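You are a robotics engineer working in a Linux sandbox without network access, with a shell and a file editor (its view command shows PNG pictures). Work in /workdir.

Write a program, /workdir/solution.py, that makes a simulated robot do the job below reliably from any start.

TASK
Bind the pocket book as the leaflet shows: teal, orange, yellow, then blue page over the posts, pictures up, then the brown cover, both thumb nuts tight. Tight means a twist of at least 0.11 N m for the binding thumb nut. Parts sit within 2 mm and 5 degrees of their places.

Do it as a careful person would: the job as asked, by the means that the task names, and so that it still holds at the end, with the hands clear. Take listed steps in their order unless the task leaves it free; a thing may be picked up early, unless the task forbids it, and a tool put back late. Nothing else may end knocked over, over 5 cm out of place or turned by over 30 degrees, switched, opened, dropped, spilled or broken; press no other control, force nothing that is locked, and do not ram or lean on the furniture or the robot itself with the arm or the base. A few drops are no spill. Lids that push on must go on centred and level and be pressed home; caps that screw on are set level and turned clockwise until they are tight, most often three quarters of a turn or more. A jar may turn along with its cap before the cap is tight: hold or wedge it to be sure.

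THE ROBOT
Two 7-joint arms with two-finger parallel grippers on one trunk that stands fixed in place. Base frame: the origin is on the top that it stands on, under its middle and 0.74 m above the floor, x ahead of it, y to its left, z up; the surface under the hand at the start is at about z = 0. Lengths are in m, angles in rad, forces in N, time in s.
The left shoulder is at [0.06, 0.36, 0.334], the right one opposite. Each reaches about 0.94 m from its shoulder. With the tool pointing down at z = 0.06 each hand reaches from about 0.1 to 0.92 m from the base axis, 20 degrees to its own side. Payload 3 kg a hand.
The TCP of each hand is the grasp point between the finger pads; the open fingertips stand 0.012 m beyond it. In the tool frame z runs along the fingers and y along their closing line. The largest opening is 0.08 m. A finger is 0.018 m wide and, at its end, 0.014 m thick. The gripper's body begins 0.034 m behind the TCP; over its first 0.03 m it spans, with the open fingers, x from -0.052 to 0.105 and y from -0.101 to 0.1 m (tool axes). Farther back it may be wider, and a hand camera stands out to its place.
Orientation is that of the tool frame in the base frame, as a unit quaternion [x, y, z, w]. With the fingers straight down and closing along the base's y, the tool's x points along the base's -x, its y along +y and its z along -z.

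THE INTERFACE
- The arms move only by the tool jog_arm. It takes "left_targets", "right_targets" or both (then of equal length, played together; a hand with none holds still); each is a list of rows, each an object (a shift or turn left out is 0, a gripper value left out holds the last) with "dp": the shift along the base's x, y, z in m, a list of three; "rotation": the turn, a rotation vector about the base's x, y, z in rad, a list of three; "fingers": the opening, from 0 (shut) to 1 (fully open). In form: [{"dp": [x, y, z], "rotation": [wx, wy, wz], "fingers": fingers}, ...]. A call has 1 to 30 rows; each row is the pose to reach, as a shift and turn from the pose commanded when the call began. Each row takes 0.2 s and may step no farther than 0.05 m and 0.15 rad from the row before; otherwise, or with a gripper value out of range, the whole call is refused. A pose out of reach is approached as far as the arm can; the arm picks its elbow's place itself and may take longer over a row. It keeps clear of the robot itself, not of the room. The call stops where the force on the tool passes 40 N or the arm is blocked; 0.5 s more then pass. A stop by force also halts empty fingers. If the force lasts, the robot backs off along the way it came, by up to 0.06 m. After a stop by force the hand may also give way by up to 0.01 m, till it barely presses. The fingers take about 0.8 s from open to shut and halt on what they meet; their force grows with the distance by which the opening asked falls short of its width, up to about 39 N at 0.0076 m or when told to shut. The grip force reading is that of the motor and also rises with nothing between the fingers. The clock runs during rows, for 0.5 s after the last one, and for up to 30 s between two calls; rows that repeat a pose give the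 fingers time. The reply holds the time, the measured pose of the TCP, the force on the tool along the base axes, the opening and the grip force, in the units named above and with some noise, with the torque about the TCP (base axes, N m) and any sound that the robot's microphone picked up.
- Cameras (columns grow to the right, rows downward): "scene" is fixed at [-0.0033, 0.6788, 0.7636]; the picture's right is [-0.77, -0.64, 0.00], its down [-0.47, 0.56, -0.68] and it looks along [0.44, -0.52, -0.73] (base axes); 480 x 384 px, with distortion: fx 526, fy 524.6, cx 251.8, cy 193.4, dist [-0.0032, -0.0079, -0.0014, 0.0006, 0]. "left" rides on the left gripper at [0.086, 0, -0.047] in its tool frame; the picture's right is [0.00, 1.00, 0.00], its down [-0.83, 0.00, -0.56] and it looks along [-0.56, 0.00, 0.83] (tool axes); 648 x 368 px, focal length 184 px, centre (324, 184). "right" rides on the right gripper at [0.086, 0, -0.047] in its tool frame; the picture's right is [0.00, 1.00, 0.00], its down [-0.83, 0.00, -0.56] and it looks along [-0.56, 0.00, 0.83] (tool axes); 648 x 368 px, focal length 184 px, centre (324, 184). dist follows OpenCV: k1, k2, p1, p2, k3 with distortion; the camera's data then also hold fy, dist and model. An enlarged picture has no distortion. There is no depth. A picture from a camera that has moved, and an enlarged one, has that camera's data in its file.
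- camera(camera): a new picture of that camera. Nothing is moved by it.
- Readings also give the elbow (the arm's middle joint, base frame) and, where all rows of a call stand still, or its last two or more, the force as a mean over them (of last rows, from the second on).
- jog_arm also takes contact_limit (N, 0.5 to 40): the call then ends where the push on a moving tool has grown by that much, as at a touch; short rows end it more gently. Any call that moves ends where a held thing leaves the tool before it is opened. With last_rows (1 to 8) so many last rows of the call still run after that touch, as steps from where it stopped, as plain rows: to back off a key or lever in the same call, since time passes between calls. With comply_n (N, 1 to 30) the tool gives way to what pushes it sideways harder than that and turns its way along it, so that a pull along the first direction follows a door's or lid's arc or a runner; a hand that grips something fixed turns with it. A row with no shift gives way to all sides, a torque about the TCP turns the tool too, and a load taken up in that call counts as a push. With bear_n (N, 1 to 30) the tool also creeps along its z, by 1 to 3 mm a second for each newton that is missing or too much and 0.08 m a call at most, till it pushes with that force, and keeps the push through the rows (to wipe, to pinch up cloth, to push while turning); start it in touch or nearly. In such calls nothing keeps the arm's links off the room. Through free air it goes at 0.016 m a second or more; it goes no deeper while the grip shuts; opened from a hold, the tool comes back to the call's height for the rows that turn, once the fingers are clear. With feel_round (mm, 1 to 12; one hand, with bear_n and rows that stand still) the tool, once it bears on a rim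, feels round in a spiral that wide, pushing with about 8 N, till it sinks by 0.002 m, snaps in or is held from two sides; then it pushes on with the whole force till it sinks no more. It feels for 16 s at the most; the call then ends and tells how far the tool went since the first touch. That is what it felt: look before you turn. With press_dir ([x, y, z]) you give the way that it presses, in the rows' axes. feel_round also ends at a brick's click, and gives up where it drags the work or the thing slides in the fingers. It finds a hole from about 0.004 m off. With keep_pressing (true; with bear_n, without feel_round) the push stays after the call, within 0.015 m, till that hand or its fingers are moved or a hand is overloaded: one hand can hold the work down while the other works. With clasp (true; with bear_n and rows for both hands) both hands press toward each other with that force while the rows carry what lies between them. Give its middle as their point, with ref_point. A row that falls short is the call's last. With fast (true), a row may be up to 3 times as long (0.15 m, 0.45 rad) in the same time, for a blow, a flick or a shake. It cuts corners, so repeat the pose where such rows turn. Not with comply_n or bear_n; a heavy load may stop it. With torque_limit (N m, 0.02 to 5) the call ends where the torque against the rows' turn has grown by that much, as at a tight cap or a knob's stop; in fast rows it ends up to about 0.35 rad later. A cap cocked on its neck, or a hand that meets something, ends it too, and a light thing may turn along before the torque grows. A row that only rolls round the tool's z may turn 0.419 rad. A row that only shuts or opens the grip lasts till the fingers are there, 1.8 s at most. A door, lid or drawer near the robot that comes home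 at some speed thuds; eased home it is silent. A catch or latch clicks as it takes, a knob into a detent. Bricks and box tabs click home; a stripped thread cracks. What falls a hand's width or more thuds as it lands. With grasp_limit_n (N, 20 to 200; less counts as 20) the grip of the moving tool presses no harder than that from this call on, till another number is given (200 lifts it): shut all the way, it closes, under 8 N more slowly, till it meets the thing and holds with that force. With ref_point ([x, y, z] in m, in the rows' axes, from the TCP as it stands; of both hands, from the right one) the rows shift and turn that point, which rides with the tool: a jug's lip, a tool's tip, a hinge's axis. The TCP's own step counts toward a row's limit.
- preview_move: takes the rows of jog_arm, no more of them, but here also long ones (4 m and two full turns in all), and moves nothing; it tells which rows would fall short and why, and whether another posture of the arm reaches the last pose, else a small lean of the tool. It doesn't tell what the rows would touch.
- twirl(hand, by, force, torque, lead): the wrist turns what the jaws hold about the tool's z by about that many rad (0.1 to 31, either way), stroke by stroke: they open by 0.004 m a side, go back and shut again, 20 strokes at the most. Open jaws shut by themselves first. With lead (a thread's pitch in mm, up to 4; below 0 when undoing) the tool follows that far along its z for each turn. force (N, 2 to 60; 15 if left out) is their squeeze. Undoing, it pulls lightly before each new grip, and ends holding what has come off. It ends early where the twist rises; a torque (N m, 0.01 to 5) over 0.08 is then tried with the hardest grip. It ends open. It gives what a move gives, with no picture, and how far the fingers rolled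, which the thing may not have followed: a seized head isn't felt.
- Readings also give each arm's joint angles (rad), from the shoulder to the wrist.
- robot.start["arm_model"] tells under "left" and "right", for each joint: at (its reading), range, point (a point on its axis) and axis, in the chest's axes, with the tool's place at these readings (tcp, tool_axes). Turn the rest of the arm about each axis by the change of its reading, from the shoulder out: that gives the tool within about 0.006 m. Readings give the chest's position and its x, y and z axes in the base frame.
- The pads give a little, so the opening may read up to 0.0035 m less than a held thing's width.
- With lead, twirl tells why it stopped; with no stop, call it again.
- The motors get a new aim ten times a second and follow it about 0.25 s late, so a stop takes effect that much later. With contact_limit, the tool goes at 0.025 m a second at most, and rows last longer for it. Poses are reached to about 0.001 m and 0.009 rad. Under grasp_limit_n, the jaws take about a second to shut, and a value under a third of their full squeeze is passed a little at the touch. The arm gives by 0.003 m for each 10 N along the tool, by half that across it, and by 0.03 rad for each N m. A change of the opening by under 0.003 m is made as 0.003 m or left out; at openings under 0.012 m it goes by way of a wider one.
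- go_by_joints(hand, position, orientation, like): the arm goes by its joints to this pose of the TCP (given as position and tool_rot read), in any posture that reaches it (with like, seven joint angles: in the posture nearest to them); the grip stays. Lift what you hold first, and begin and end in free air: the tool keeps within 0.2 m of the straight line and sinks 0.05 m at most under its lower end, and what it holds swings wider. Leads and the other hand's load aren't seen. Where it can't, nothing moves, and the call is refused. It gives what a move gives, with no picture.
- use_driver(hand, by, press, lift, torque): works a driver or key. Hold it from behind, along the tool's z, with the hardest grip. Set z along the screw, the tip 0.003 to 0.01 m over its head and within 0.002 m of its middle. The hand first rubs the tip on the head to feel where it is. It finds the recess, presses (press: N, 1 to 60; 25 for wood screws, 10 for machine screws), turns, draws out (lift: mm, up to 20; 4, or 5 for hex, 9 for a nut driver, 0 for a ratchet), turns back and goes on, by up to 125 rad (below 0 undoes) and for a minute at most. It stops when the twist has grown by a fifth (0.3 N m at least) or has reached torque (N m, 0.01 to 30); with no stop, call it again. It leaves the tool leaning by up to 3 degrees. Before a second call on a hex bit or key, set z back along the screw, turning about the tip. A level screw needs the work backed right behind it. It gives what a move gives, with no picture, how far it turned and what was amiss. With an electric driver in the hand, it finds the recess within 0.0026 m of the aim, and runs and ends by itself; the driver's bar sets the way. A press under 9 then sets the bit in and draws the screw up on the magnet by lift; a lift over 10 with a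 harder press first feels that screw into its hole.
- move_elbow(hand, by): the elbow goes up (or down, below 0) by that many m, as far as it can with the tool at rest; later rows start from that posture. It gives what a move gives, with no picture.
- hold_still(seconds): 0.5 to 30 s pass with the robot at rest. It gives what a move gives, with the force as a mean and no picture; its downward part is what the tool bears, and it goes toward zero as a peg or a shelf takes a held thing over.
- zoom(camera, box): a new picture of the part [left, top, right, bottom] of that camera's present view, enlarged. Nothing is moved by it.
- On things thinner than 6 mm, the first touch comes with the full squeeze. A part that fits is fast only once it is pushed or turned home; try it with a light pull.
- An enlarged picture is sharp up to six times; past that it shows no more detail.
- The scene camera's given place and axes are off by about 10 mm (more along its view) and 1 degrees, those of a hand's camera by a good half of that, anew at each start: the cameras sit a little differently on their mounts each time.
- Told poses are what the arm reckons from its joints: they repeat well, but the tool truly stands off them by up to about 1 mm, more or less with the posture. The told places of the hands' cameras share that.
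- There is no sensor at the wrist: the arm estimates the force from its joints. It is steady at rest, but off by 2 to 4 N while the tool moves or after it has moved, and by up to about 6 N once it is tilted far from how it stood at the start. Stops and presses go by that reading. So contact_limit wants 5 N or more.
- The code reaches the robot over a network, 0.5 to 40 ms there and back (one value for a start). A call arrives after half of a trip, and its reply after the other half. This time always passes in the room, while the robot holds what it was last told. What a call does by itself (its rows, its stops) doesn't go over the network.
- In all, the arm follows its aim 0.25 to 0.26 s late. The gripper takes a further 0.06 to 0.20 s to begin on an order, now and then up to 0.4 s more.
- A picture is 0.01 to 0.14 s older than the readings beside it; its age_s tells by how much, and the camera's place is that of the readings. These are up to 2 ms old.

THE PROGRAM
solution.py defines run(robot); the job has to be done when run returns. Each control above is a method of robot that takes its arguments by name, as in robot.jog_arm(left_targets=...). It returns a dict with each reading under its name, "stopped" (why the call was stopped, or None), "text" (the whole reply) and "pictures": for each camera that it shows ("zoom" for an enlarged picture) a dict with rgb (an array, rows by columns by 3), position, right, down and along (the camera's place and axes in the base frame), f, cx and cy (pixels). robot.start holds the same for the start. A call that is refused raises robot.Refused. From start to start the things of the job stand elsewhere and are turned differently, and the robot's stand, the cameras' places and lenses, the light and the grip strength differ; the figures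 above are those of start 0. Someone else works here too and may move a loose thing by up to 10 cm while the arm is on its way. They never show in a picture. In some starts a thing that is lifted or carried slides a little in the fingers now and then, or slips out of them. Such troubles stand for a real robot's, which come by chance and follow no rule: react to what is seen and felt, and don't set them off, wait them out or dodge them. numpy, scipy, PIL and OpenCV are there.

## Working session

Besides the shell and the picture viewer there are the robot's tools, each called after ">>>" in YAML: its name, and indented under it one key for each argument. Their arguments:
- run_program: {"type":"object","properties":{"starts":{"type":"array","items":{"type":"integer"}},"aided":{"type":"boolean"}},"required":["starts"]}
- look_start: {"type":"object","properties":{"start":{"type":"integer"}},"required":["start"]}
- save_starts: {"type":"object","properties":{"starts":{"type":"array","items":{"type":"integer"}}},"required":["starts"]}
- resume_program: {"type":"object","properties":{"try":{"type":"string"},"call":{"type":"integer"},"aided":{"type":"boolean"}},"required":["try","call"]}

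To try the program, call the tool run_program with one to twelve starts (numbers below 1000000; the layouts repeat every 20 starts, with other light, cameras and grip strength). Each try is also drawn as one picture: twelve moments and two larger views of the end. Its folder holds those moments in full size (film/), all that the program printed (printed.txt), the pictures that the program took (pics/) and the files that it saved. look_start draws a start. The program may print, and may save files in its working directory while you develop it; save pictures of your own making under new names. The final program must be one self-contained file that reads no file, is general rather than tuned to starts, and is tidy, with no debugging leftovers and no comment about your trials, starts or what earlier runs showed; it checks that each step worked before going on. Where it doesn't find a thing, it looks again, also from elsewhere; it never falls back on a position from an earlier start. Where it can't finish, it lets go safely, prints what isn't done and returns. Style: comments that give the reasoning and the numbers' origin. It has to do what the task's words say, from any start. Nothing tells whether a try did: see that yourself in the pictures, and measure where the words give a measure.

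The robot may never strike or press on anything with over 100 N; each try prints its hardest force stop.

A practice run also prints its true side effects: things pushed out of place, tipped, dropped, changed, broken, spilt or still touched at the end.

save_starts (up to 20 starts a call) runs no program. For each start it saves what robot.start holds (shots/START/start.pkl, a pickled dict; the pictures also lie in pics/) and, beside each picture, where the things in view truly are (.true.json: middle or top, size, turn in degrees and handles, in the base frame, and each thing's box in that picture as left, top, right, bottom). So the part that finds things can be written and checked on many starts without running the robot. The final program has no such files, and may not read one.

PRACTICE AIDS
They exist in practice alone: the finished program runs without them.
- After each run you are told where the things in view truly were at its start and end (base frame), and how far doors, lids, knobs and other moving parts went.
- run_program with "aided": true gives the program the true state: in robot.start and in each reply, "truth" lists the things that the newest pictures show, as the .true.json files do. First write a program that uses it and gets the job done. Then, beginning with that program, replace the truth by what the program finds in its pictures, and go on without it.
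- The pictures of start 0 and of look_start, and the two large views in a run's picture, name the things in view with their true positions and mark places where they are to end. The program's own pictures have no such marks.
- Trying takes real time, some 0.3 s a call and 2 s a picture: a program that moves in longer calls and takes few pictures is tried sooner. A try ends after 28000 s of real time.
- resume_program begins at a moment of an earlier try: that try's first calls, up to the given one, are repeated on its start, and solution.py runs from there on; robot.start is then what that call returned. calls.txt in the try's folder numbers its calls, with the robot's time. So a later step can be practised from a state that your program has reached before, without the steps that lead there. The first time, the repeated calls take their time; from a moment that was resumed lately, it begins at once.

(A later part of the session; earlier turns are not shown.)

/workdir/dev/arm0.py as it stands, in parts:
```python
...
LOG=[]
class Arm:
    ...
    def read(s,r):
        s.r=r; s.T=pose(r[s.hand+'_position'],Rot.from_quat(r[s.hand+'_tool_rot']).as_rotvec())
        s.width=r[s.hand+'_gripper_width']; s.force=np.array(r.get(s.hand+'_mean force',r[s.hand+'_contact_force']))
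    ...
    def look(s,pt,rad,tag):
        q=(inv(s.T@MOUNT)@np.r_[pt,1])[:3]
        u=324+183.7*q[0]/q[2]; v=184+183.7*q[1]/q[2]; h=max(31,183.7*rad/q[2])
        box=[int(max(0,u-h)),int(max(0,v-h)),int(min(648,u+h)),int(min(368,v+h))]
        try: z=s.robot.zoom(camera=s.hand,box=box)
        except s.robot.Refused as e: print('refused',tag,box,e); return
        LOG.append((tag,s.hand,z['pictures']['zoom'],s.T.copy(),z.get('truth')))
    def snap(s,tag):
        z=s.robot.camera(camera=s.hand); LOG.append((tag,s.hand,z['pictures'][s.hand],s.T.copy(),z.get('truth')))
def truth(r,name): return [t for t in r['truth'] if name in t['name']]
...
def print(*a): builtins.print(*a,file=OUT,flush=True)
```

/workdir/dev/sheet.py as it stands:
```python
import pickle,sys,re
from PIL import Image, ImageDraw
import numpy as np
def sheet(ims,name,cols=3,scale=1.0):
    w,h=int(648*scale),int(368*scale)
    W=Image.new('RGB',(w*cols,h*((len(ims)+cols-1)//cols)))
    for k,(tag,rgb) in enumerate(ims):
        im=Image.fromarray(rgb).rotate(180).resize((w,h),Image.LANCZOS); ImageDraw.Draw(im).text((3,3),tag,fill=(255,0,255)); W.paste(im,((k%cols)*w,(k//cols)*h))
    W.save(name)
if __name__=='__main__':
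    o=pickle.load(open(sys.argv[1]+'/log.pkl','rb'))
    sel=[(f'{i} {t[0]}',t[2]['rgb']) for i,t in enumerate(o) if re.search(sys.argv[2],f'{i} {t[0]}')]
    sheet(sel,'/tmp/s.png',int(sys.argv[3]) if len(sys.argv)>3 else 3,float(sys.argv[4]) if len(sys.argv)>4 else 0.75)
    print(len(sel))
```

>>> run_program:
  starts: [3,9,10,13]
  aided: true

```text
start 3: the program ran to its end; ended at 44 s after 27 calls; force stops 0; side effects: none; picture: runs/008_start3/film.png
truly, at the start (base frame, m): back cover with posts middle [0.32, 0.125, 0.033], turned -90.0 degrees; teal tabbed page middle [0.32, 0.307, 0.019], turned -90.0 degrees; orange tabbed page middle [0.32, -0.065, 0.019], turned -90.0 degrees; yellow tabbed page middle [0.32, 0.391, 0.019], turned -90.0 degrees; blue tabbed page middle [0.32, 0.019, 0.019], turned -90.0 degrees; brown front cover middle [0.32, 0.227, 0.019], turned -90.0 degrees; binding thumb nut middle [0.23, 0.148, 0.016], turned -26.0 degrees; binding thumb nut middle [0.474, -0.119, 0.007], turned 23.0 degrees; binding leaflet middle [0.623, 0.085, 0.133], turned -87.0 degrees
truly, at the end (base frame, m): back cover with posts middle [0.32, 0.125, 0.033], turned -90.0 degrees; teal tabbed page middle [0.32, 0.121, 0.025], turned -90.0 degrees; orange tabbed page middle [0.32, 0.121, 0.028], turned -90.0 degrees; yellow tabbed page middle [0.319, 0.121, 0.031], turned -90.0 degrees; blue tabbed page middle [0.317, 0.024, 0.019], turned -93.0 degrees; brown front cover middle [0.32, 0.227, 0.019], turned -90.0 degrees; binding thumb nut middle [0.23, 0.148, 0.016], turned -26.0 degrees; binding thumb nut middle [0.474, -0.119, 0.007], turned 23.0 degrees; binding project board middle [0.32, 0.125, 0.01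], turned -90.0 degrees; binding leaflet middle [0.623, 0.085, 0.133], turned -87.0 degrees

start 9: the program ran to its end; ended at 101 s after 51 calls; force stops 0; side effects: none; picture: runs/008_start9/film.png
truly, at the start (base frame, m): back cover with posts middle [0.32, 0.125, 0.033], turned -90.0 degrees; teal tabbed page middle [0.32, 0.307, 0.019], turned -90.0 degrees; orange tabbed page middle [0.32, -0.065, 0.019], turned -90.0 degrees; yellow tabbed page middle [0.32, 0.391, 0.019], turned -90.0 degrees; blue tabbed page middle [0.32, 0.019, 0.019], turned -90.0 degrees; brown front cover middle [0.32, 0.227, 0.019], turned -90.0 degrees; binding thumb nut middle [0.204, 0.047, 0.007], turned 68.0 degrees; binding thumb nut middle [0.379, -0.17, 0.016], turned 178.0 degrees; binding leaflet middle [0.618, 0.116, 0.133], turned -88.0 degrees; binding project board middle [0.32, 0.125, 0.01], turned -90.0 degrees
truly, at the end (base frame, m): back cover with posts middle [0.318, 0.134, 0.033], turned -105.0 degrees; teal tabbed page middle [0.317, 0.131, 0.024], turned -105.0 degrees; orange tabbed page middle [0.317, 0.13, 0.027], turned -105.0 degrees; yellow tabbed page middle [0.317, 0.13, 0.03], turned -105.0 degrees; blue tabbed page middle [0.317, 0.13, 0.033], turned -105.0 degrees; brown front cover middle [0.318, 0.134, 0.037], turned -105.0 degrees; binding thumb nut middle [0.204, 0.047, 0.007], turned 68.0 degrees; binding thumb nut middle [0.359, 0.14, 0.05], turned 178.0 degrees; binding project board middle [0.32, 0.125, 0.01], turned -90.0 degrees; binding leaflet middle [0.618, 0.116, 0.133], turned -88.0 degrees

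start 10: the program ran to its end; ended at 99 s after 51 calls; force stops 1, the hardest at 40 N; side effects: none; picture: runs/008_start10/film.png
truly, at the start (base frame, m): back cover with posts middle [0.32, 0.125, 0.033], turned -90.0 degrees; teal tabbed page middle [0.32, 0.307, 0.019], turned -90.0 degrees; orange tabbed page middle [0.32, -0.065, 0.019], turned -90.0 degrees; yellow tabbed page middle [0.32, 0.391, 0.019], turned -90.0 degrees; blue tabbed page middle [0.32, 0.019, 0.019], turned -90.0 degrees; brown front cover middle [0.32, 0.227, 0.019], turned -90.0 degrees; binding thumb nut middle [0.224, -0.121, 0.016], turned 60.0 degrees; binding thumb nut middle [0.343, -0.204, 0.007], turned 55.0 degrees; binding leaflet middle [0.61, 0.067, 0.133], turned -90.0 degrees; binding project board middle [0.32, 0.125, 0.01], turned -90.0 degrees
truly, at the end (base frame, m): back cover with posts middle [0.319, 0.132, 0.033], turned -99.0 degrees; teal tabbed page middle [0.319, 0.128, 0.024], turned -98.0 degrees; orange tabbed page middle [0.319, 0.128, 0.027], turned -98.0 degrees; yellow tabbed page middle [0.319, 0.128, 0.03], turned -99.0 degrees; blue tabbed page middle [0.319, 0.128, 0.033], turned -98.0 degrees; brown front cover middle [0.32, 0.132, 0.037], turned -98.0 degrees; binding thumb nut middle [0.224, -0.121, 0.016], turned 60.0 degrees; binding thumb nut middle [0.359, 0.142, 0.05], turned 54.0 degrees; binding project board middle [0.32, 0.125, 0.01], turned -90.0 degrees; binding leaflet middle [0.61, 0.067, 0.133], turned -90.0 degrees

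start 13: the program ran to its end; ended at 104 s after 51 calls; force stops 0; side effects: none; picture: runs/008_start13/film.png
truly, at the start (base frame, m): back cover with posts middle [0.32, 0.125, 0.033], turned -90.0 degrees; teal tabbed page middle [0.32, 0.307, 0.019], turned -90.0 degrees; orange tabbed page middle [0.32, -0.065, 0.019], turned -90.0 degrees; yellow tabbed page middle [0.32, 0.391, 0.019], turned -90.0 degrees; blue tabbed page middle [0.32, 0.019, 0.019], turned -90.0 degrees; brown front cover middle [0.32, 0.227, 0.019], turned -90.0 degrees; binding thumb nut middle [0.392, -0.257, 0.007], turned 177.0 degrees; binding leaflet middle [0.615, 0.048, 0.133], turned -87.0 degrees; binding project board middle [0.32, 0.125, 0.01], turned -90.0 degrees
truly, at the end (base frame, m): back cover with posts middle [0.317, 0.136, 0.033], turned -106.0 degrees; teal tabbed page middle [0.316, 0.132, 0.024], turned -106.0 degrees; orange tabbed page middle [0.316, 0.132, 0.027], turned -106.0 degrees; yellow tabbed page middle [0.316, 0.132, 0.03], turned -106.0 degrees; blue tabbed page middle [0.317, 0.132, 0.033], turned -105.0 degrees; brown front cover middle [0.318, 0.136, 0.037], turned -105.0 degrees; binding thumb nut middle [0.358, 0.142, 0.05], turned 176.0 degrees; binding project board middle [0.32, 0.125, 0.01], turned -90.0 degrees; binding leaflet middle [0.615, 0.048, 0.133], turned -87.0 degrees
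```

```bash
cd /workdir; tail -2 runs/008_start3/dbg.txt | cut -c1-260; for s in 9 10 13; do echo == $s; grep -v "^left\|^\[{'name': '[toyb][erel][aalu]\|^right_\(joint\|elbow\)\|^chest" runs/008_start$s/dbg.txt | grep -v "brown front" | cut -c1-200 | tail -19 | grep -v "^\[" ; done; tail -4 runs/008_start9/calls.txt; python3 - <<'EOF'
import pickle,sys
sys.path.insert(0,'dev')
from sheet import sheet
A=[]
for s in (9,10,13):
    o=pickle.load(open(f'runs/008_start{s}/log.pkl','rb'))
    A+=[(f'{s} {t[0]}',t[2]['rgb']) for t in o if 'nut' in t[0]]
sheet(A,'/tmp/a.png',4,0.7)
EOF
```

```text
left at [306.1  22.9  28.5] err [ 0.1 -0.1 -0.5] [-1.91  3.03  0.59] F [-1.1   0.38 -0.36] Tq [0.27, 0.04, 0.15] w 0.0513 24.7 None t 42.3
left at [306.3  56.9  64.8] err [  0.3 -68.1  -0.2] [0.59 1.12 1.91] F [-0.7 -0.5 -0.7] Tq [0.25, -0.07, 0.02] w 0.0243 0.1 stopped in row 4 (left hand): the held thing left the tool; the commanded pose is now the measured one t 43.9
== 9
right at [ 378.7 -170.2   24.2] err [-0.3 -0.2  0.2] [0. 0. 0.] F [-1.1 -0.9 -0.6] Tq [0.04, -0.15, 0.02] w 0.0481 0.0 None t 63.2
right at [ 378.6 -170.3   24. ] err [-0.4 -0.3  0. ] [0. 0. 0.] F [-1.07 -0.89 -0.53] Tq [0.05, -0.15, 0.01] w 0.0212 29.6 None t 64.7
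right at [ 379.1 -170.2   84.2] err [ 0.1 -0.2  0.2] [0. 0. 0.] F [-0.9 -0.2 -3. ] Tq [-0.01, -0.13, -0.31] w 0.0212 30.2 None t 66.0
right at [357.8 141.   74.1] err [-0.2  0.   0.1] [-0.  0.  2.] F [-0.1 -1.  -1.3] Tq [0.15, -0.11, -0.16] w 0.0212 29.9 None t 69.0
right at [358.  140.6  66.1] err [ 0.  -0.4  0.1] [0. 0. 0.] F [-0.9 -1.2  1.7] Tq [0.1, -0.17, -0.15] w 0.0212 29.9 None t 70.2
right at [358.3 140.8  58.6] err [ 0.3 -0.2  2.6] [0. 0. 0.] F [ 1.  -0.3  1.7] Tq [0.04, 0.04, -0.14] w 0.0212 29.8 stopped in row 16 (right hand): the force on the tool changed by as much as was ask
clock: 100.9
right_position: [0.3575, 0.1395, 0.0581]
right_tool_rot: [-0.002, 1.0, 0.001, -0.002]
right_contact_force: [0.1, 0.9, -0.6]
right_mean force: [0.04, 0.62, -0.6]
right_torque: [-0.04, -0.08, -0.13]
right_gripper_width: 0.0345
right_grasp_force: 0.1
fingers rolled: 6.283
strokes: 3
== 10
right at [ 341.1 -203.1   21.2] err [-1.9  0.9  6.2] [4. 0. 0.] F [-0.2 -1.2  3.5] Tq [0.13, -0.1, -0.04] w 0.0478 0.1 stopped in row 12 (right hand): the force on the tool passed its limit at 40 N (t
right at [ 341.6 -203.5   21.3] err [ 0.5 -0.4  0.1] [-6.    6.    2.01] F [ 0.11 -0.58  1.26] Tq [0.08, 0.18, -0.03] w 0.0209 25.3 None t 64.3
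right at [ 341.2 -203.2   81. ] err [ 0.1 -0.1 -0.2] [-6.    6.    0.01] F [-1.2 -1.  -0.3] Tq [0.16, -0.1, -0.16] w 0.0209 24.9 None t 65.6
right at [358.8 140.9  73.6] err [ 0.8 -0.1 -0.4] [-2.  6.  2.] F [-0.5  0.1 -0.9] Tq [-0.05, -0.09, 0.08] w 0.0209 24.9 None t 68.7
right at [358.9 141.   67.6] err [0.9 0.  1.6] [-2.  6.  2.] F [-0.5 -2.4  4. ] Tq [0.17, -0.06, 0.12] w 0.0209 24.6 None t 69.8
right at [359.3 141.4  67.6] err [ 1.3  0.4 11.6] [-2.  6.  2.] F [-0.2 -0.9  1.3] Tq [0.01, 0.02, 0.02] w 0.0209 25.0 stopped in row 5 (right hand): the force on the tool changed by as much as was as
clock: 98.8
right_position: [0.3599, 0.1413, 0.0668]
right_tool_rot: [-0.001, 1.0, -0.002, -0.001]
right_contact_force: [-0.9, -0.7, 1.2]
right_mean force: [-0.84, -0.65, 1.26]
right_torque: [-0.12, -0.07, 0.07]
right_gripper_width: 0.0329
right_grasp_force: 0.0
stops so far: 1, the hardest at 40 N
fingers rolled: 6.283
strokes: 3
== 13
right at [ 392.1 -257.3   15.1] err [ 0.1 -0.3  0.1] [-0.  0.  2.] F [-0.8 -0.1 -0.5] Tq [0.05, -0.12, 0.08] w 0.0481 0.1 None t 65.7
right at [ 392.1 -257.3   14.9] err [ 0.1 -0.3 -0.1] [-0.  0.  2.] F [-1.19 -0.09 -0.5 ] Tq [0.06, -0.17, 0.07] w 0.0211 29.3 None t 67.5
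right at [ 391.7 -257.6   75.1] err [-0.3 -0.6  0.1] [-0.  0.  2.] F [-1.7  0.9 -0.3] Tq [-0.03, -0.15, -0.1] w 0.0211 29.4 None t 68.8
right at [358.  140.9  74. ] err [ 0.  -0.1  0. ] [-0.  0.  2.] F [-0.7  0.1 -0.8] Tq [-0.06, -0.12, 0.03] w 0.0211 29.5 None t 72.4
right at [357.9 140.9  66.5] err [-0.1 -0.1  0.5] [-0.  0.  2.] F [-2.   0.6 -0.4] Tq [-0.22, -0.25, 0.11] w 0.0211 30.1 None t 73.6
right at [358.5 141.   58.3] err [0.5 0.  2.3] [-0.  0.  2.] F [-0.2  0.4 -0.3] Tq [-0.1, -0.13, 0.09] w 0.0211 29.8 stopped in row 13 (right hand): the force on the tool changed by as much as was ask
clock: 104.4
right_position: [0.3576, 0.1414, 0.0572]
right_tool_rot: [-0.001, 1.0, -0.001, -0.003]
right_contact_force: [-1.5, -0.5, 0.2]
right_mean force: [-1.36, -0.57, 0.27]
right_torque: [-0.07, -0.18, -0.06]
right_gripper_width: 0.0335
right_grasp_force: 0.0
fingers rolled: 6.283
strokes: 3
48 73.9 s jog_arm
49 73.9 s zoom
50 100.9 s twirl
51 101.0 s zoom
```

View /tmp/a.png

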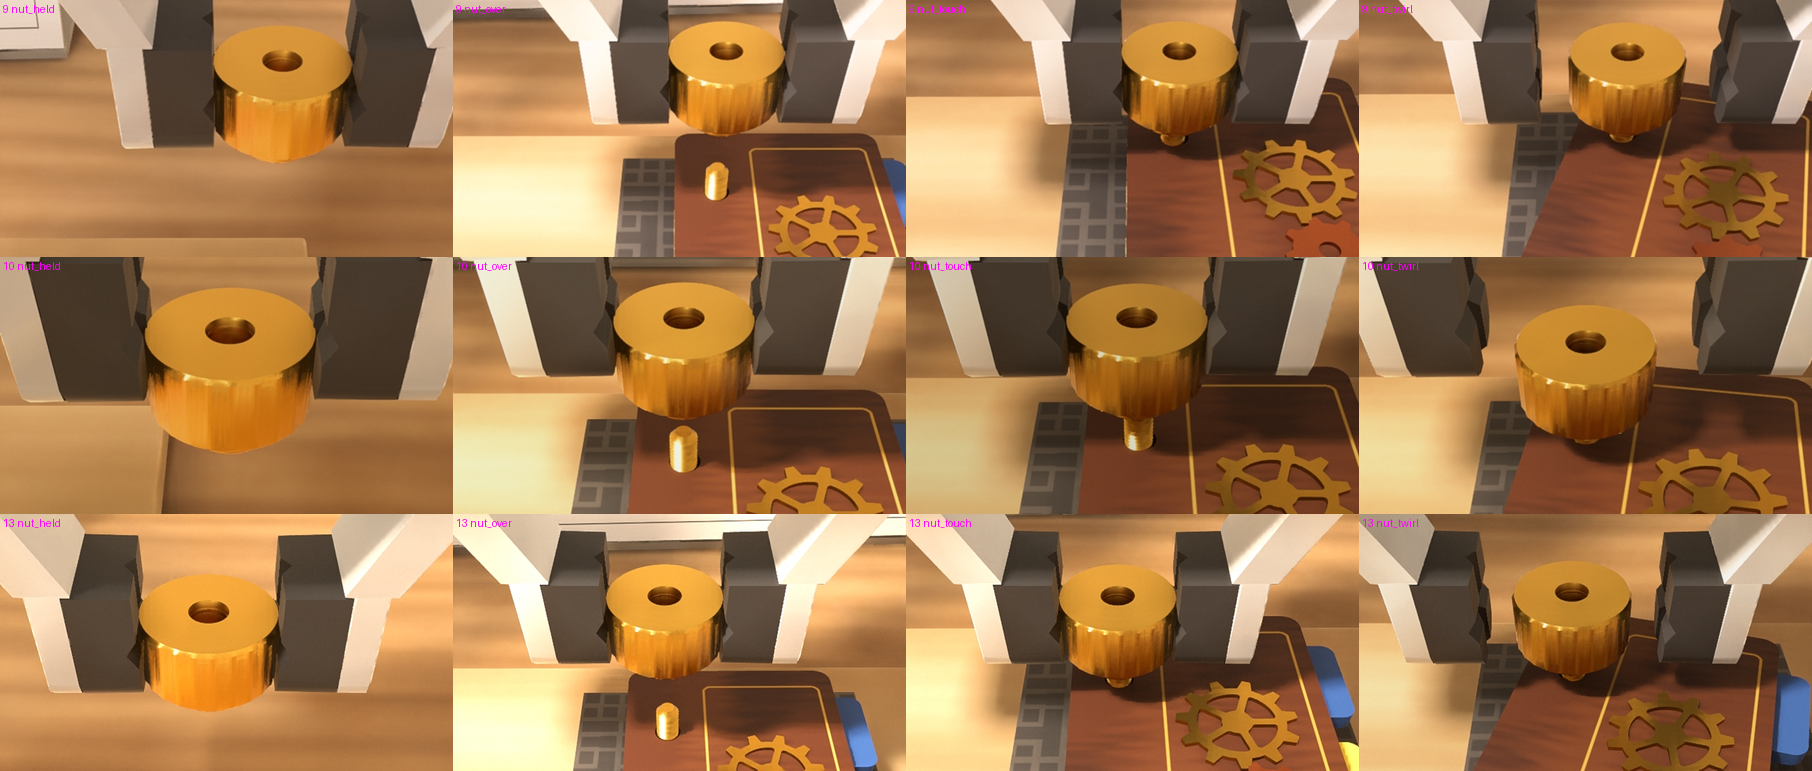

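```bash
cd /workdir
cat > dev/e8.py <<'EOF'
KEY="right joints allow a turn about the tool's z of"
def run(robot):
    R=Arm(robot,'right')
    def raw(rows,tag,**kw):
        r=robot.jog_arm(right_targets=rows,**kw); R.read(r)
        extra=[l for l in r['text'].split('\n') if not l.startswith(('left','right_','chest','clock'))]
        print(tag,R.T[:3,3]*1000,'F',R.force,'Tq',r['right_torque'],R.width,r['right_grasp_force'],'t',r['clock'],extra)
        return r
    def roll(a,step=0.41): 
        n=int(np.ceil(abs(a)/step)); return [dict(rotation=[0,0,-a*(i+1)/n]) for i in range(n)]
    try:
        print(robot.start.get(KEY))
        r=raw(roll(2.0),'turn',bear_n=12,torque_limit=0.25)
        for k in range(12):
            raw([dict(fingers=0.4)],'open')
            R.look(R.T[:3,3]-[0,0,0.015],0.025,'nut_twirl') if k%3==0 else None
            print([(t['centre'],t['yaw']) for t in truth(R.r,'nut')+truth(R.r,'back')])
            if r['stopped']: break
            raw(roll(-4.0),'back')
            raw([dict(fingers=0)],'shut',grasp_limit_n=30)
            r=raw([dict()]*2+roll(4.0),'turn',bear_n=12,torque_limit=0.25)
        R.snap('end')
    finally:
        pickle.dump(LOG,open('log.pkl','wb'))
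EOF
cat dev/arm0.py dev/e8.py > solution.py
```

```text
(no output)
```

>>> resume_program:
  try: "008_start9"
  call: 49
  aided: true

```text
start 9: the program ran to its end; ended at 77 s after 4 calls; force stops 1, the hardest at 45 N; side effects: none; picture: runs/009_start9/film.png
truly, at the start (base frame, m): back cover with posts middle [0.32, 0.125, 0.033], turned -90.0 degrees; teal tabbed page middle [0.32, 0.307, 0.019], turned -90.0 degrees; orange tabbed page middle [0.32, -0.065, 0.019], turned -90.0 degrees; yellow tabbed page middle [0.32, 0.391, 0.019], turned -90.0 degrees; blue tabbed page middle [0.32, 0.019, 0.019], turned -90.0 degrees; brown front cover middle [0.32, 0.227, 0.019], turned -90.0 degrees; binding thumb nut middle [0.204, 0.047, 0.007], turned 68.0 degrees; binding thumb nut middle [0.379, -0.17, 0.016], turned 178.0 degrees; binding leaflet middle [0.618, 0.116, 0.133], turned -88.0 degrees; binding project board middle [0.32, 0.125, 0.01], turned -90.0 degrees
truly, at the end (base frame, m): back cover with posts middle [0.32, 0.126, 0.033], turned -92.0 degrees; teal tabbed page middle [0.319, 0.122, 0.024], turned -92.0 degrees; orange tabbed page middle [0.319, 0.122, 0.027], turned -92.0 degrees; yellow tabbed page middle [0.319, 0.122, 0.03], turned -92.0 degrees; blue tabbed page middle [0.319, 0.122, 0.033], turned -92.0 degrees; brown front cover middle [0.319, 0.126, 0.037], turned -92.0 degrees; binding thumb nut middle [0.204, 0.047, 0.007], turned 68.0 degrees; binding thumb nut middle [0.358, 0.141, 0.05], turned 88.0 degrees; binding project board middle [0.32, 0.125, 0.01], turned -90.0 degrees; binding leaflet middle [0.618, 0.116, 0.133], turned -88.0 degrees
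```

```bash
cd /workdir; cut -c1-330 runs/009*/dbg.txt | sed "s/right joints allow a turn about the tool's z of//"
```

```text
None
turn [358.6 140.5  57.5] F [ 0.3 -1.9  1.9] Tq [0.24, -0.22, -0.2] 0.0212 29.2 t 76.4 ["right hand out of reach, approached as far as the arm can: row 5 (row 5: the arm would meet the robot's body; short by 0.0 m and 0.279 rad)", ": [0.0, -6.283]", 'stops so far: 1, the hardest at 4
open [358.7 140.6  56.3] F [-0.39 -1.76  0.66] Tq [0.13, -0.31, -0.08] 0.0322 0.0 t 77.3 [": [0.0, -6.283]", 'stops so far: 1, the hardest at 45 N']
[([0.204, 0.047, 0.007], 68.0), ([0.358, 0.141, 0.05], 88.0), ([0.32, 0.126, 0.033], -92.0)]
```

```bash
cd /workdir; python3 - <<'EOF'
s=open('dev/e8.py').read()
s=s.replace("print(robot.start.get(KEY))","print(robot.start['right_joint angles'])")
s=s.replace("r=raw(roll(2.0),'turn',bear_n=12,torque_limit=0.25)","r=raw([dict()]*2+roll(0.4),'turn',bear_n=12,torque_limit=0.25)")
s=s.replace("r['right_grasp_force'],'t',r['clock'],extra)","r['right_grasp_force'],r['right_joint angles'],'t',r['clock'],[e[-60:] for e in extra])")
open('dev/e8.py','w').write(s)
EOF
cat dev/arm0.py dev/e8.py > solution.py
```

```text
(no output)
```

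>>> resume_program:
  try: "008_start9"
  call: 49
  aided: true

```text
start 9: the program ran to its end; ended at 91 s after 12 calls; force stops 1, the hardest at 40 N; side effects: bk front is still touched; picture: runs/010_start9/film.png
truly, at the start (base frame, m): back cover with posts middle [0.32, 0.125, 0.033], turned -90.0 degrees; teal tabbed page middle [0.32, 0.307, 0.019], turned -90.0 degrees; orange tabbed page middle [0.32, -0.065, 0.019], turned -90.0 degrees; yellow tabbed page middle [0.32, 0.391, 0.019], turned -90.0 degrees; blue tabbed page middle [0.32, 0.019, 0.019], turned -90.0 degrees; brown front cover middle [0.32, 0.227, 0.019], turned -90.0 degrees; binding thumb nut middle [0.204, 0.047, 0.007], turned 68.0 degrees; binding thumb nut middle [0.379, -0.17, 0.016], turned 178.0 degrees; binding leaflet middle [0.618, 0.116, 0.133], turned -88.0 degrees; binding project board middle [0.32, 0.125, 0.01], turned -90.0 degrees
truly, at the end (base frame, m): back cover with posts middle [0.322, 0.124, 0.033], turned -91.0 degrees; teal tabbed page middle [0.322, 0.121, 0.024], turned -91.0 degrees; orange tabbed page middle [0.322, 0.121, 0.027], turned -91.0 degrees; yellow tabbed page middle [0.322, 0.121, 0.03], turned -91.0 degrees; blue tabbed page middle [0.323, 0.121, 0.033], turned -91.0 degrees; brown front cover middle [0.323, 0.125, 0.036], turned -91.0 degrees; binding thumb nut middle [0.204, 0.047, 0.007], turned 68.0 degrees; binding thumb nut middle [0.36, 0.14, 0.05], turned -156.0 degrees; binding project board middle [0.32, 0.125, 0.01], turned -90.0 degrees; binding leaflet middle [0.618, 0.116, 0.133], turned -88.0 degrees
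```

```bash
cd /workdir; cut -c1-330 runs/010*/dbg.txt | sed "s/right joints allow a turn about the tool's z of//"
```

```text
[0.836, 0.56, 0.187, 2.077, -0.199, 0.52, 1.169]
turn [358.6 141.6  58.2] F [-1.2 -4.3 10.2] Tq [0.06, 0.05, -0.04] 0.0212 29.5 [0.923, 0.555, 0.105, 2.077, -0.117, 0.515, 1.511] t 75.1 ["ht joints allow a turn about the tool's z of: [1.222, -5.76]"]
open [358.7 141.5  58.3] F [ 0.8  -1.31  1.48] Tq [0.05, 0.08, -0.08] 0.0322 0.1 [0.923, 0.555, 0.105, 2.077, -0.117, 0.515, 1.511] t 76.5 ["ht joints allow a turn about the tool's z of: [1.222, -5.76]"]
[([0.204, 0.047, 0.007], 68.0), ([0.359, 0.141, 0.051], 155.0), ([0.321, 0.125, 0.033], -90.0)]
back [358.6 140.8  53.7] F [ 0.7 -0.3 -0.9] Tq [0.0, 0.04, -0.16] 0.0322 0.0 [0.237, 0.791, 0.792, 2.016, -0.876, 0.721, -2.018] t 79.0 ["t joints allow a turn about the tool's z of: [5.236, -1.745]"]
shut [358.6 140.7  53.6] F [ 0.61 -0.85 -0.27] Tq [-0.01, 0.03, -0.09] 0.0207 29.7 [0.239, 0.789, 0.791, 2.016, -0.873, 0.719, -2.007] t 80.2 ["t joints allow a turn about the tool's z of: [5.236, -1.745]"]
turn [359.7 142.3  51.4] F [-1.  -3.4 11.4] Tq [0.14, -0.23, -0.21] 0.0207 29.3 [0.958, 0.571, 0.07, 2.073, -0.073, 0.496, 1.478] t 84.5 ["ht joints allow a turn about the tool's z of: [1.222, -5.76]"]
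open [359.7 142.2  51.5] F [-0.22 -1.43  0.25] Tq [0.26, -0.05, -0.06] 0.0317 0.0 [0.958, 0.571, 0.07, 2.075, -0.073, 0.494, 1.478] t 85.8 ["ht joints allow a turn about the tool's z of: [1.222, -5.76]"]
[([0.204, 0.047, 0.007], 68.0), ([0.359, 0.142, 0.05], -68.0), ([0.321, 0.126, 0.033], -90.0)]
back [355.4 143.6  50.5] F [-1.1  0.  -0.9] Tq [0.02, -0.16, -0.14] 0.0317 0.0 [0.881, 0.579, 0.15, 2.065, -0.173, 0.518, 1.115] t 86.8 ["t joints allow a turn about the tool's z of: [1.571, -5.236]", 'stops so far: 1, the hardest at 40 N', ' after the stop); the commanded pose is now the measured one']
shut [355.5 143.3  50.8] F [-0.93 -0.04 -0.89] Tq [0.04, -0.03, -0.07] 0.0212 29.1 [0.878, 0.578, 0.152, 2.07, -0.171, 0.51, 1.114] t 88.0 ["t joints allow a turn about the tool's z of: [1.571, -5.236]", 'stops so far: 1, the hardest at 40 N']
turn [360.  142.8  50.8] F [-0.3  0.5 -1.8] Tq [0.04, -0.26, -0.21] 0.0209 29.6 [1.604, 0.677, -0.553, 2.032, 0.616, 0.604, 2.094] t 90.2 ["m would meet the robot's body; short by 0.0 m and 0.227 rad)", "t joints allow a turn about the tool's z of: [0.175, -6.283]", 'stops so far: 2, the hardest at 40 N', 'mething outside); the 
open [360.  142.8  50.6] F [-0.82  0.24 -1.43] Tq [0.07, -0.19, -0.11] 0.032 0.0 [1.602, 0.677, -0.552, 2.032, 0.614, 0.604, 2.096] t 91.1 ["t joints allow a turn about the tool's z of: [0.175, -6.283]", 'stops so far: 2, the hardest at 40 N']
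[([0.204, 0.047, 0.007], 68.0), ([0.36, 0.14, 0.05], -156.0), ([0.322, 0.124, 0.033], -91.0)]
```

```bash
cd /workdir
cat > dev/e9.py <<'EOF'
def run(robot):
    R=Arm(robot,'right')
    def rep(tag):
        r=R.r
        extra=[l[-70:] for l in r['text'].split('\n') if not l.startswith(('left','right','chest','clock'))]
        print(tag,R.T[:3,3]*1000,'F',R.force,'Tq',r['right_torque'][2],R.width,r['right_grasp_force'],'q7',r['right_joint angles'][6],'t',r['clock'],extra,[(t['centre'][2],t['yaw']) for t in truth(r,'nut')[-1:]+truth(r,'back')])
    p=R.T[:3,3].copy(); st={'a':0.0,'z':0.0}
    def rows(to,z,step=0.41,**f):
        a0,z0=st['a'],st['z']; n=max(1,int(np.ceil(abs(to-a0)/step)))
        st['a'],st['z']=to,z
        return [dict(a=a0+(to-a0)*(i+1)/n,z=z0+(z-z0)*(i+1)/n,**f) for i in range(n)]
    base={'a':0.0,'z':0.0}
    def call(rs,tag,**kw):
        t=[dict(dp=[0,0,x['z']-base['z']],rotation=[0,0,-(x['a']-base['a'])],**({'fingers':x['fingers']} if 'fingers' in x else {})) for x in rs]
        R.read(robot.jog_arm(right_targets=t,**kw)); base.update(st); rep(tag)
    try:
        z=0.0; lead=0.0008/6.283
        call(rows(0,-0.003)+rows(0.3,-0.003),'turn')
        for k in range(9):
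            call(rows(st['a'],z)+rows(st['a'],z,fingers=0.42),'open')
            call(rows(-4.2,z)+rows(-4.2,z),'back')
            call(rows(-4.2,z,fingers=0),'shut',grasp_limit_n=30)
            z-=4.5*lead
            call(rows(-4.2,z-0.0035)+rows(0.3,z-0.0035),'turn',torque_limit=0.3)
            if R.r['stopped']: break
        print(R.r['text'])
        R.look(R.T[:3,3]-[0,0,0.015],0.025,'nut_twirl')
        call([dict(a=st['a'],z=st['z'])]*3,'rest')
        call([dict(a=st['a'],z=st['z'],fingers=0.42)]*3,'open')
    finally:
        pickle.dump(LOG,open('log.pkl','wb'))
EOF
cat dev/arm0.py dev/e9.py > solution.py
```

```text
(no output)
```

>>> resume_program:
  try: "008_start9"
  call: 49
  aided: true

```text
start 9: the program ran to its end; ended at 154 s after 40 calls; force stops 0; side effects: bk front is still touched; picture: runs/011_start9/film.png
truly, at the start (base frame, m): back cover with posts middle [0.32, 0.125, 0.033], turned -90.0 degrees; teal tabbed page middle [0.32, 0.307, 0.019], turned -90.0 degrees; orange tabbed page middle [0.32, -0.065, 0.019], turned -90.0 degrees; yellow tabbed page middle [0.32, 0.391, 0.019], turned -90.0 degrees; blue tabbed page middle [0.32, 0.019, 0.019], turned -90.0 degrees; brown front cover middle [0.32, 0.227, 0.019], turned -90.0 degrees; binding thumb nut middle [0.204, 0.047, 0.007], turned 68.0 degrees; binding thumb nut middle [0.379, -0.17, 0.016], turned 178.0 degrees; binding leaflet middle [0.618, 0.116, 0.133], turned -88.0 degrees; binding project board middle [0.32, 0.125, 0.01], turned -90.0 degrees
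truly, at the end (base frame, m): back cover with posts middle [0.38, 0.178, 0.032], turned 129.0 degrees; teal tabbed page middle [0.378, 0.181, 0.024], turned 129.0 degrees; orange tabbed page middle [0.377, 0.181, 0.027], turned 129.0 degrees; yellow tabbed page middle [0.377, 0.181, 0.03], turned 129.0 degrees; blue tabbed page middle [0.377, 0.181, 0.033], turned 129.0 degrees; brown front cover middle [0.38, 0.178, 0.036], turned 129.0 degrees; binding thumb nut middle [0.204, 0.047, 0.007], turned 68.0 degrees; binding thumb nut middle [0.36, 0.142, 0.047], turned 8.0 degrees; binding project board middle [0.32, 0.125, 0.01], turned -90.0 degrees; binding leaflet middle [0.618, 0.116, 0.133], turned -88.0 degrees
```

```bash
cd /workdir; grep -v "^left\|^chest\|^right_[ej]" runs/011*/dbg.txt | cut -c1-250
```

```text
turn [358.3 141.3  58.2] F [-2.9 -2.3  7.3] Tq -0.12 0.0212 29.5 q7 1.426 t 74.8 [] [(0.05, 161.0), (0.033, -90.0)]
open [358.3 141.3  58.1] F [-1.4 -0.2  0.5] Tq -0.07 0.0331 0.1 q7 1.426 t 76.0 [] [(0.051, 161.0), (0.033, -90.0)]
back [358.4 140.6  58.2] F [-0.7 -1.3 -0.9] Tq -0.18 0.0331 0.0 q7 -2.567 t 78.9 [] [(0.051, 161.0), (0.033, -90.0)]
shut [358.3 140.8  58.2] F [-0.68 -1.31 -0.84] Tq -0.16 0.0207 28.0 q7 -2.567 t 80.2 [] [(0.051, 161.0), (0.033, -90.0)]
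turn [359.  141.4  57.3] F [ 1.2 -0.4  4.4] Tq -0.11 0.0207 27.8 q7 1.41 t 83.2 [] [(0.05, -94.0), (0.033, -90.0)]
open [358.1 141.5  58. ] F [-0.8 -0.4 -2.2] Tq -0.11 0.0338 0.1 q7 1.412 t 84.3 [] [(0.05, -94.0), (0.033, -90.0)]
back [358.2 141.3  57.4] F [-1.8 -0.3 -0.9] Tq -0.07 0.0338 0.0 q7 -2.567 t 87.2 [] [(0.05, -94.0), (0.033, -90.0)]
shut [358.4 141.2  58.3] F [-1.32  0.11 -0.73] Tq -0.04 0.0212 28.8 q7 -2.567 t 88.6 [] [(0.05, -94.0), (0.033, -90.0)]
turn [359.1 141.6  57.4] F [ 1.2 -0.7  5. ] Tq -0.18 0.0212 29.3 q7 1.419 t 91.5 [] [(0.049, 8.0), (0.033, -90.0)]
open [357.9 140.5  57.2] F [ 1.3 -1.2 -1.6] Tq 0.07 0.0331 0.1 q7 1.426 t 92.6 [] [(0.049, 8.0), (0.033, -90.0)]
back [358.3 140.4  57.3] F [-0.1 -1.  -0.3] Tq -0.12 0.0331 0.1 q7 -2.559 t 95.6 [] [(0.049, 8.0), (0.033, -90.0)]
shut [358.3 140.6  57.4] F [-0.13 -0.72 -0.1 ] Tq -0.11 0.0209 29.0 q7 -2.56 t 96.9 [] [(0.049, 8.0), (0.033, -91.0)]
turn [358.9 141.6  56.3] F [-1.9  0.   5.6] Tq -0.2 0.0209 28.4 q7 1.428 t 99.8 [] [(0.049, 112.0), (0.033, -90.0)]
open [358.2 140.6  56.4] F [-0.2  0.4  0. ] Tq -0.22 0.0338 0.2 q7 1.428 t 101.0 [] [(0.049, 112.0), (0.033, -91.0)]
back [358.1 140.5  56.1] F [1.4 0.  0.1] Tq -0.13 0.0338 0.1 q7 -2.559 t 103.9 [] [(0.049, 112.0), (0.033, -91.0)]
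shut [358.1 140.6  56.2] F [1.36 0.07 0.12] Tq -0.09 0.0209 28.9 q7 -2.559 t 105.2 [] [(0.049, 112.0), (0.033, -91.0)]
turn [358.9 141.4  55.3] F [ 1.1 -3.2  5.5] Tq -0.14 0.0209 28.3 q7 1.421 t 108.2 [] [(0.048, -147.0), (0.033, -90.0)]
open [357.8 140.8  56.2] F [ 0.8 -0.2 -2.2] Tq -0.06 0.0338 0.1 q7 1.41 t 109.3 [] [(0.048, -147.0), (0.033, -90.0)]
back [358.5 141.3  56.3] F [-1.2 -1.4 -1.3] Tq -0.11 0.0338 0.1 q7 -2.567 t 112.2 [] [(0.048, -147.0), (0.033, -90.0)]
shut [358.3 141.4  56.2] F [-1.14 -1.65 -1.14] Tq -0.08 0.0212 28.4 q7 -2.559 t 113.6 [] [(0.048, -147.0), (0.033, -90.0)]
turn [358.8 141.8  55.3] F [-2.5 -1.2  5.9] Tq -0.23 0.0212 28.6 q7 1.421 t 116.5 [] [(0.048, -44.0), (0.033, -91.0)]
open [358.1 140.9  55.2] F [-1.9 -1.8 -0.2] Tq -0.15 0.0331 0.1 q7 1.421 t 117.8 [] [(0.048, -44.0), (0.033, -91.0)]
back [358.6 140.4  55.4] F [-1.3  1.9 -1.8] Tq -0.11 0.0331 0.0 q7 -2.562 t 120.8 [] [(0.048, -44.0), (0.033, -91.0)]
shut [358.6 140.6  55.5] F [-1.31  1.94 -1.45] Tq -0.13 0.0207 29.7 q7 -2.56 t 122.1 [] [(0.048, -44.0), (0.033, -91.0)]
turn [359.2 141.4  54.6] F [0.  1.4 4.3] Tq -0.18 0.0207 30.1 q7 1.429 t 125.1 [] [(0.047, 58.0), (0.033, -91.0)]
open [358.4 140.4  54.6] F [ 0.   1.7 -0.7] Tq -0.19 0.0338 0.0 q7 1.429 t 126.2 [] [(0.047, 58.0), (0.033, -91.0)]
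back [358.  141.5  55. ] F [-0.5 -0.6 -0.9] Tq -0.17 0.0338 0.0 q7 -2.564 t 129.2 [] [(0.047, 58.0), (0.033, -91.0)]
shut [358.5 141.3  54.8] F [-0.02 -1.11 -0.78] Tq -0.18 0.0212 29.5 q7 -2.562 t 130.5 [] [(0.047, 58.0), (0.033, -91.0)]
turn [359.  141.6  53.6] F [ 0.8 -0.8  4.5] Tq -0.11 0.0212 28.9 q7 1.415 t 133.6 [] [(0.046, 160.0), (0.033, -91.0)]
open [358.3 141.   53.6] F [ 0.2 -1.6 -1.3] Tq -0.11 0.0331 0.0 q7 1.421 t 134.7 [] [(0.047, 160.0), (0.033, -91.0)]
back [358.  140.7  54.1] F [-1.5 -1.  -1.9] Tq -0.19 0.0331 0.1 q7 -2.559 t 137.6 [] [(0.047, 160.0), (0.033, -91.0)]
shut [358.1 140.8  54.1] F [-1.41 -1.13 -1.74] Tq -0.16 0.0209 28.5 q7 -2.559 t 138.8 [] [(0.047, 160.0), (0.033, -91.0)]
turn [359.  141.4  52.9] F [ 0.7 -1.   3.8] Tq -0.13 0.0207 28.2 q7 1.426 t 141.7 [] [(0.046, -94.0), (0.033, -91.0)]
open [358.  140.8  53. ] F [-1.5 -0.6 -1.7] Tq -0.18 0.0338 0.1 q7 1.421 t 143.2 [] [(0.046, -94.0), (0.033, -91.0)]
back [358.3 140.8  53.3] F [-0.7 -2.2 -2.1] Tq -0.04 0.0338 0.2 q7 -2.56 t 146.2 [] [(0.046, -94.0), (0.033, -91.0)]
shut [358.2 140.9  53.2] F [-0.56 -2.11 -1.87] Tq 0.0 0.0212 28.4 q7 -2.56 t 147.5 [] [(0.046, -94.0), (0.033, -91.0)]
turn [360.  141.   52.8] F [ 2.8 -0.8  3.3] Tq -0.03 0.0212 28.4 q7 1.421 t 150.4 [] [(0.046, 8.0), (0.033, 129.0)]
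clock: 150.4
right_position: [0.36, 0.141, 0.0528]
right_tool_rot: [0.15, 0.989, 0.002, 0.0]
right_contact_force: [2.8, -0.8, 3.3]
right_torque: [0.02, 0.06, -0.03]
right_gripper_width: 0.0212
right_grasp_force: 28.4
right joints allow a turn about the tool's z of: [1.396, -5.585]
rest [360.  141.   52.8] F [ 2.43 -2.57  4.25] Tq -0.07 0.0212 28.9 q7 1.422 t 151.6 [] [(0.046, 8.0), (0.033, 129.0)]
open [360.  140.9  52.8] F [ 0.11 -0.64 -1.6 ] Tq -0.13 0.034 0.1 q7 1.421 t 153.6 [] [(0.047, 8.0), (0.032, 129.0)]
```

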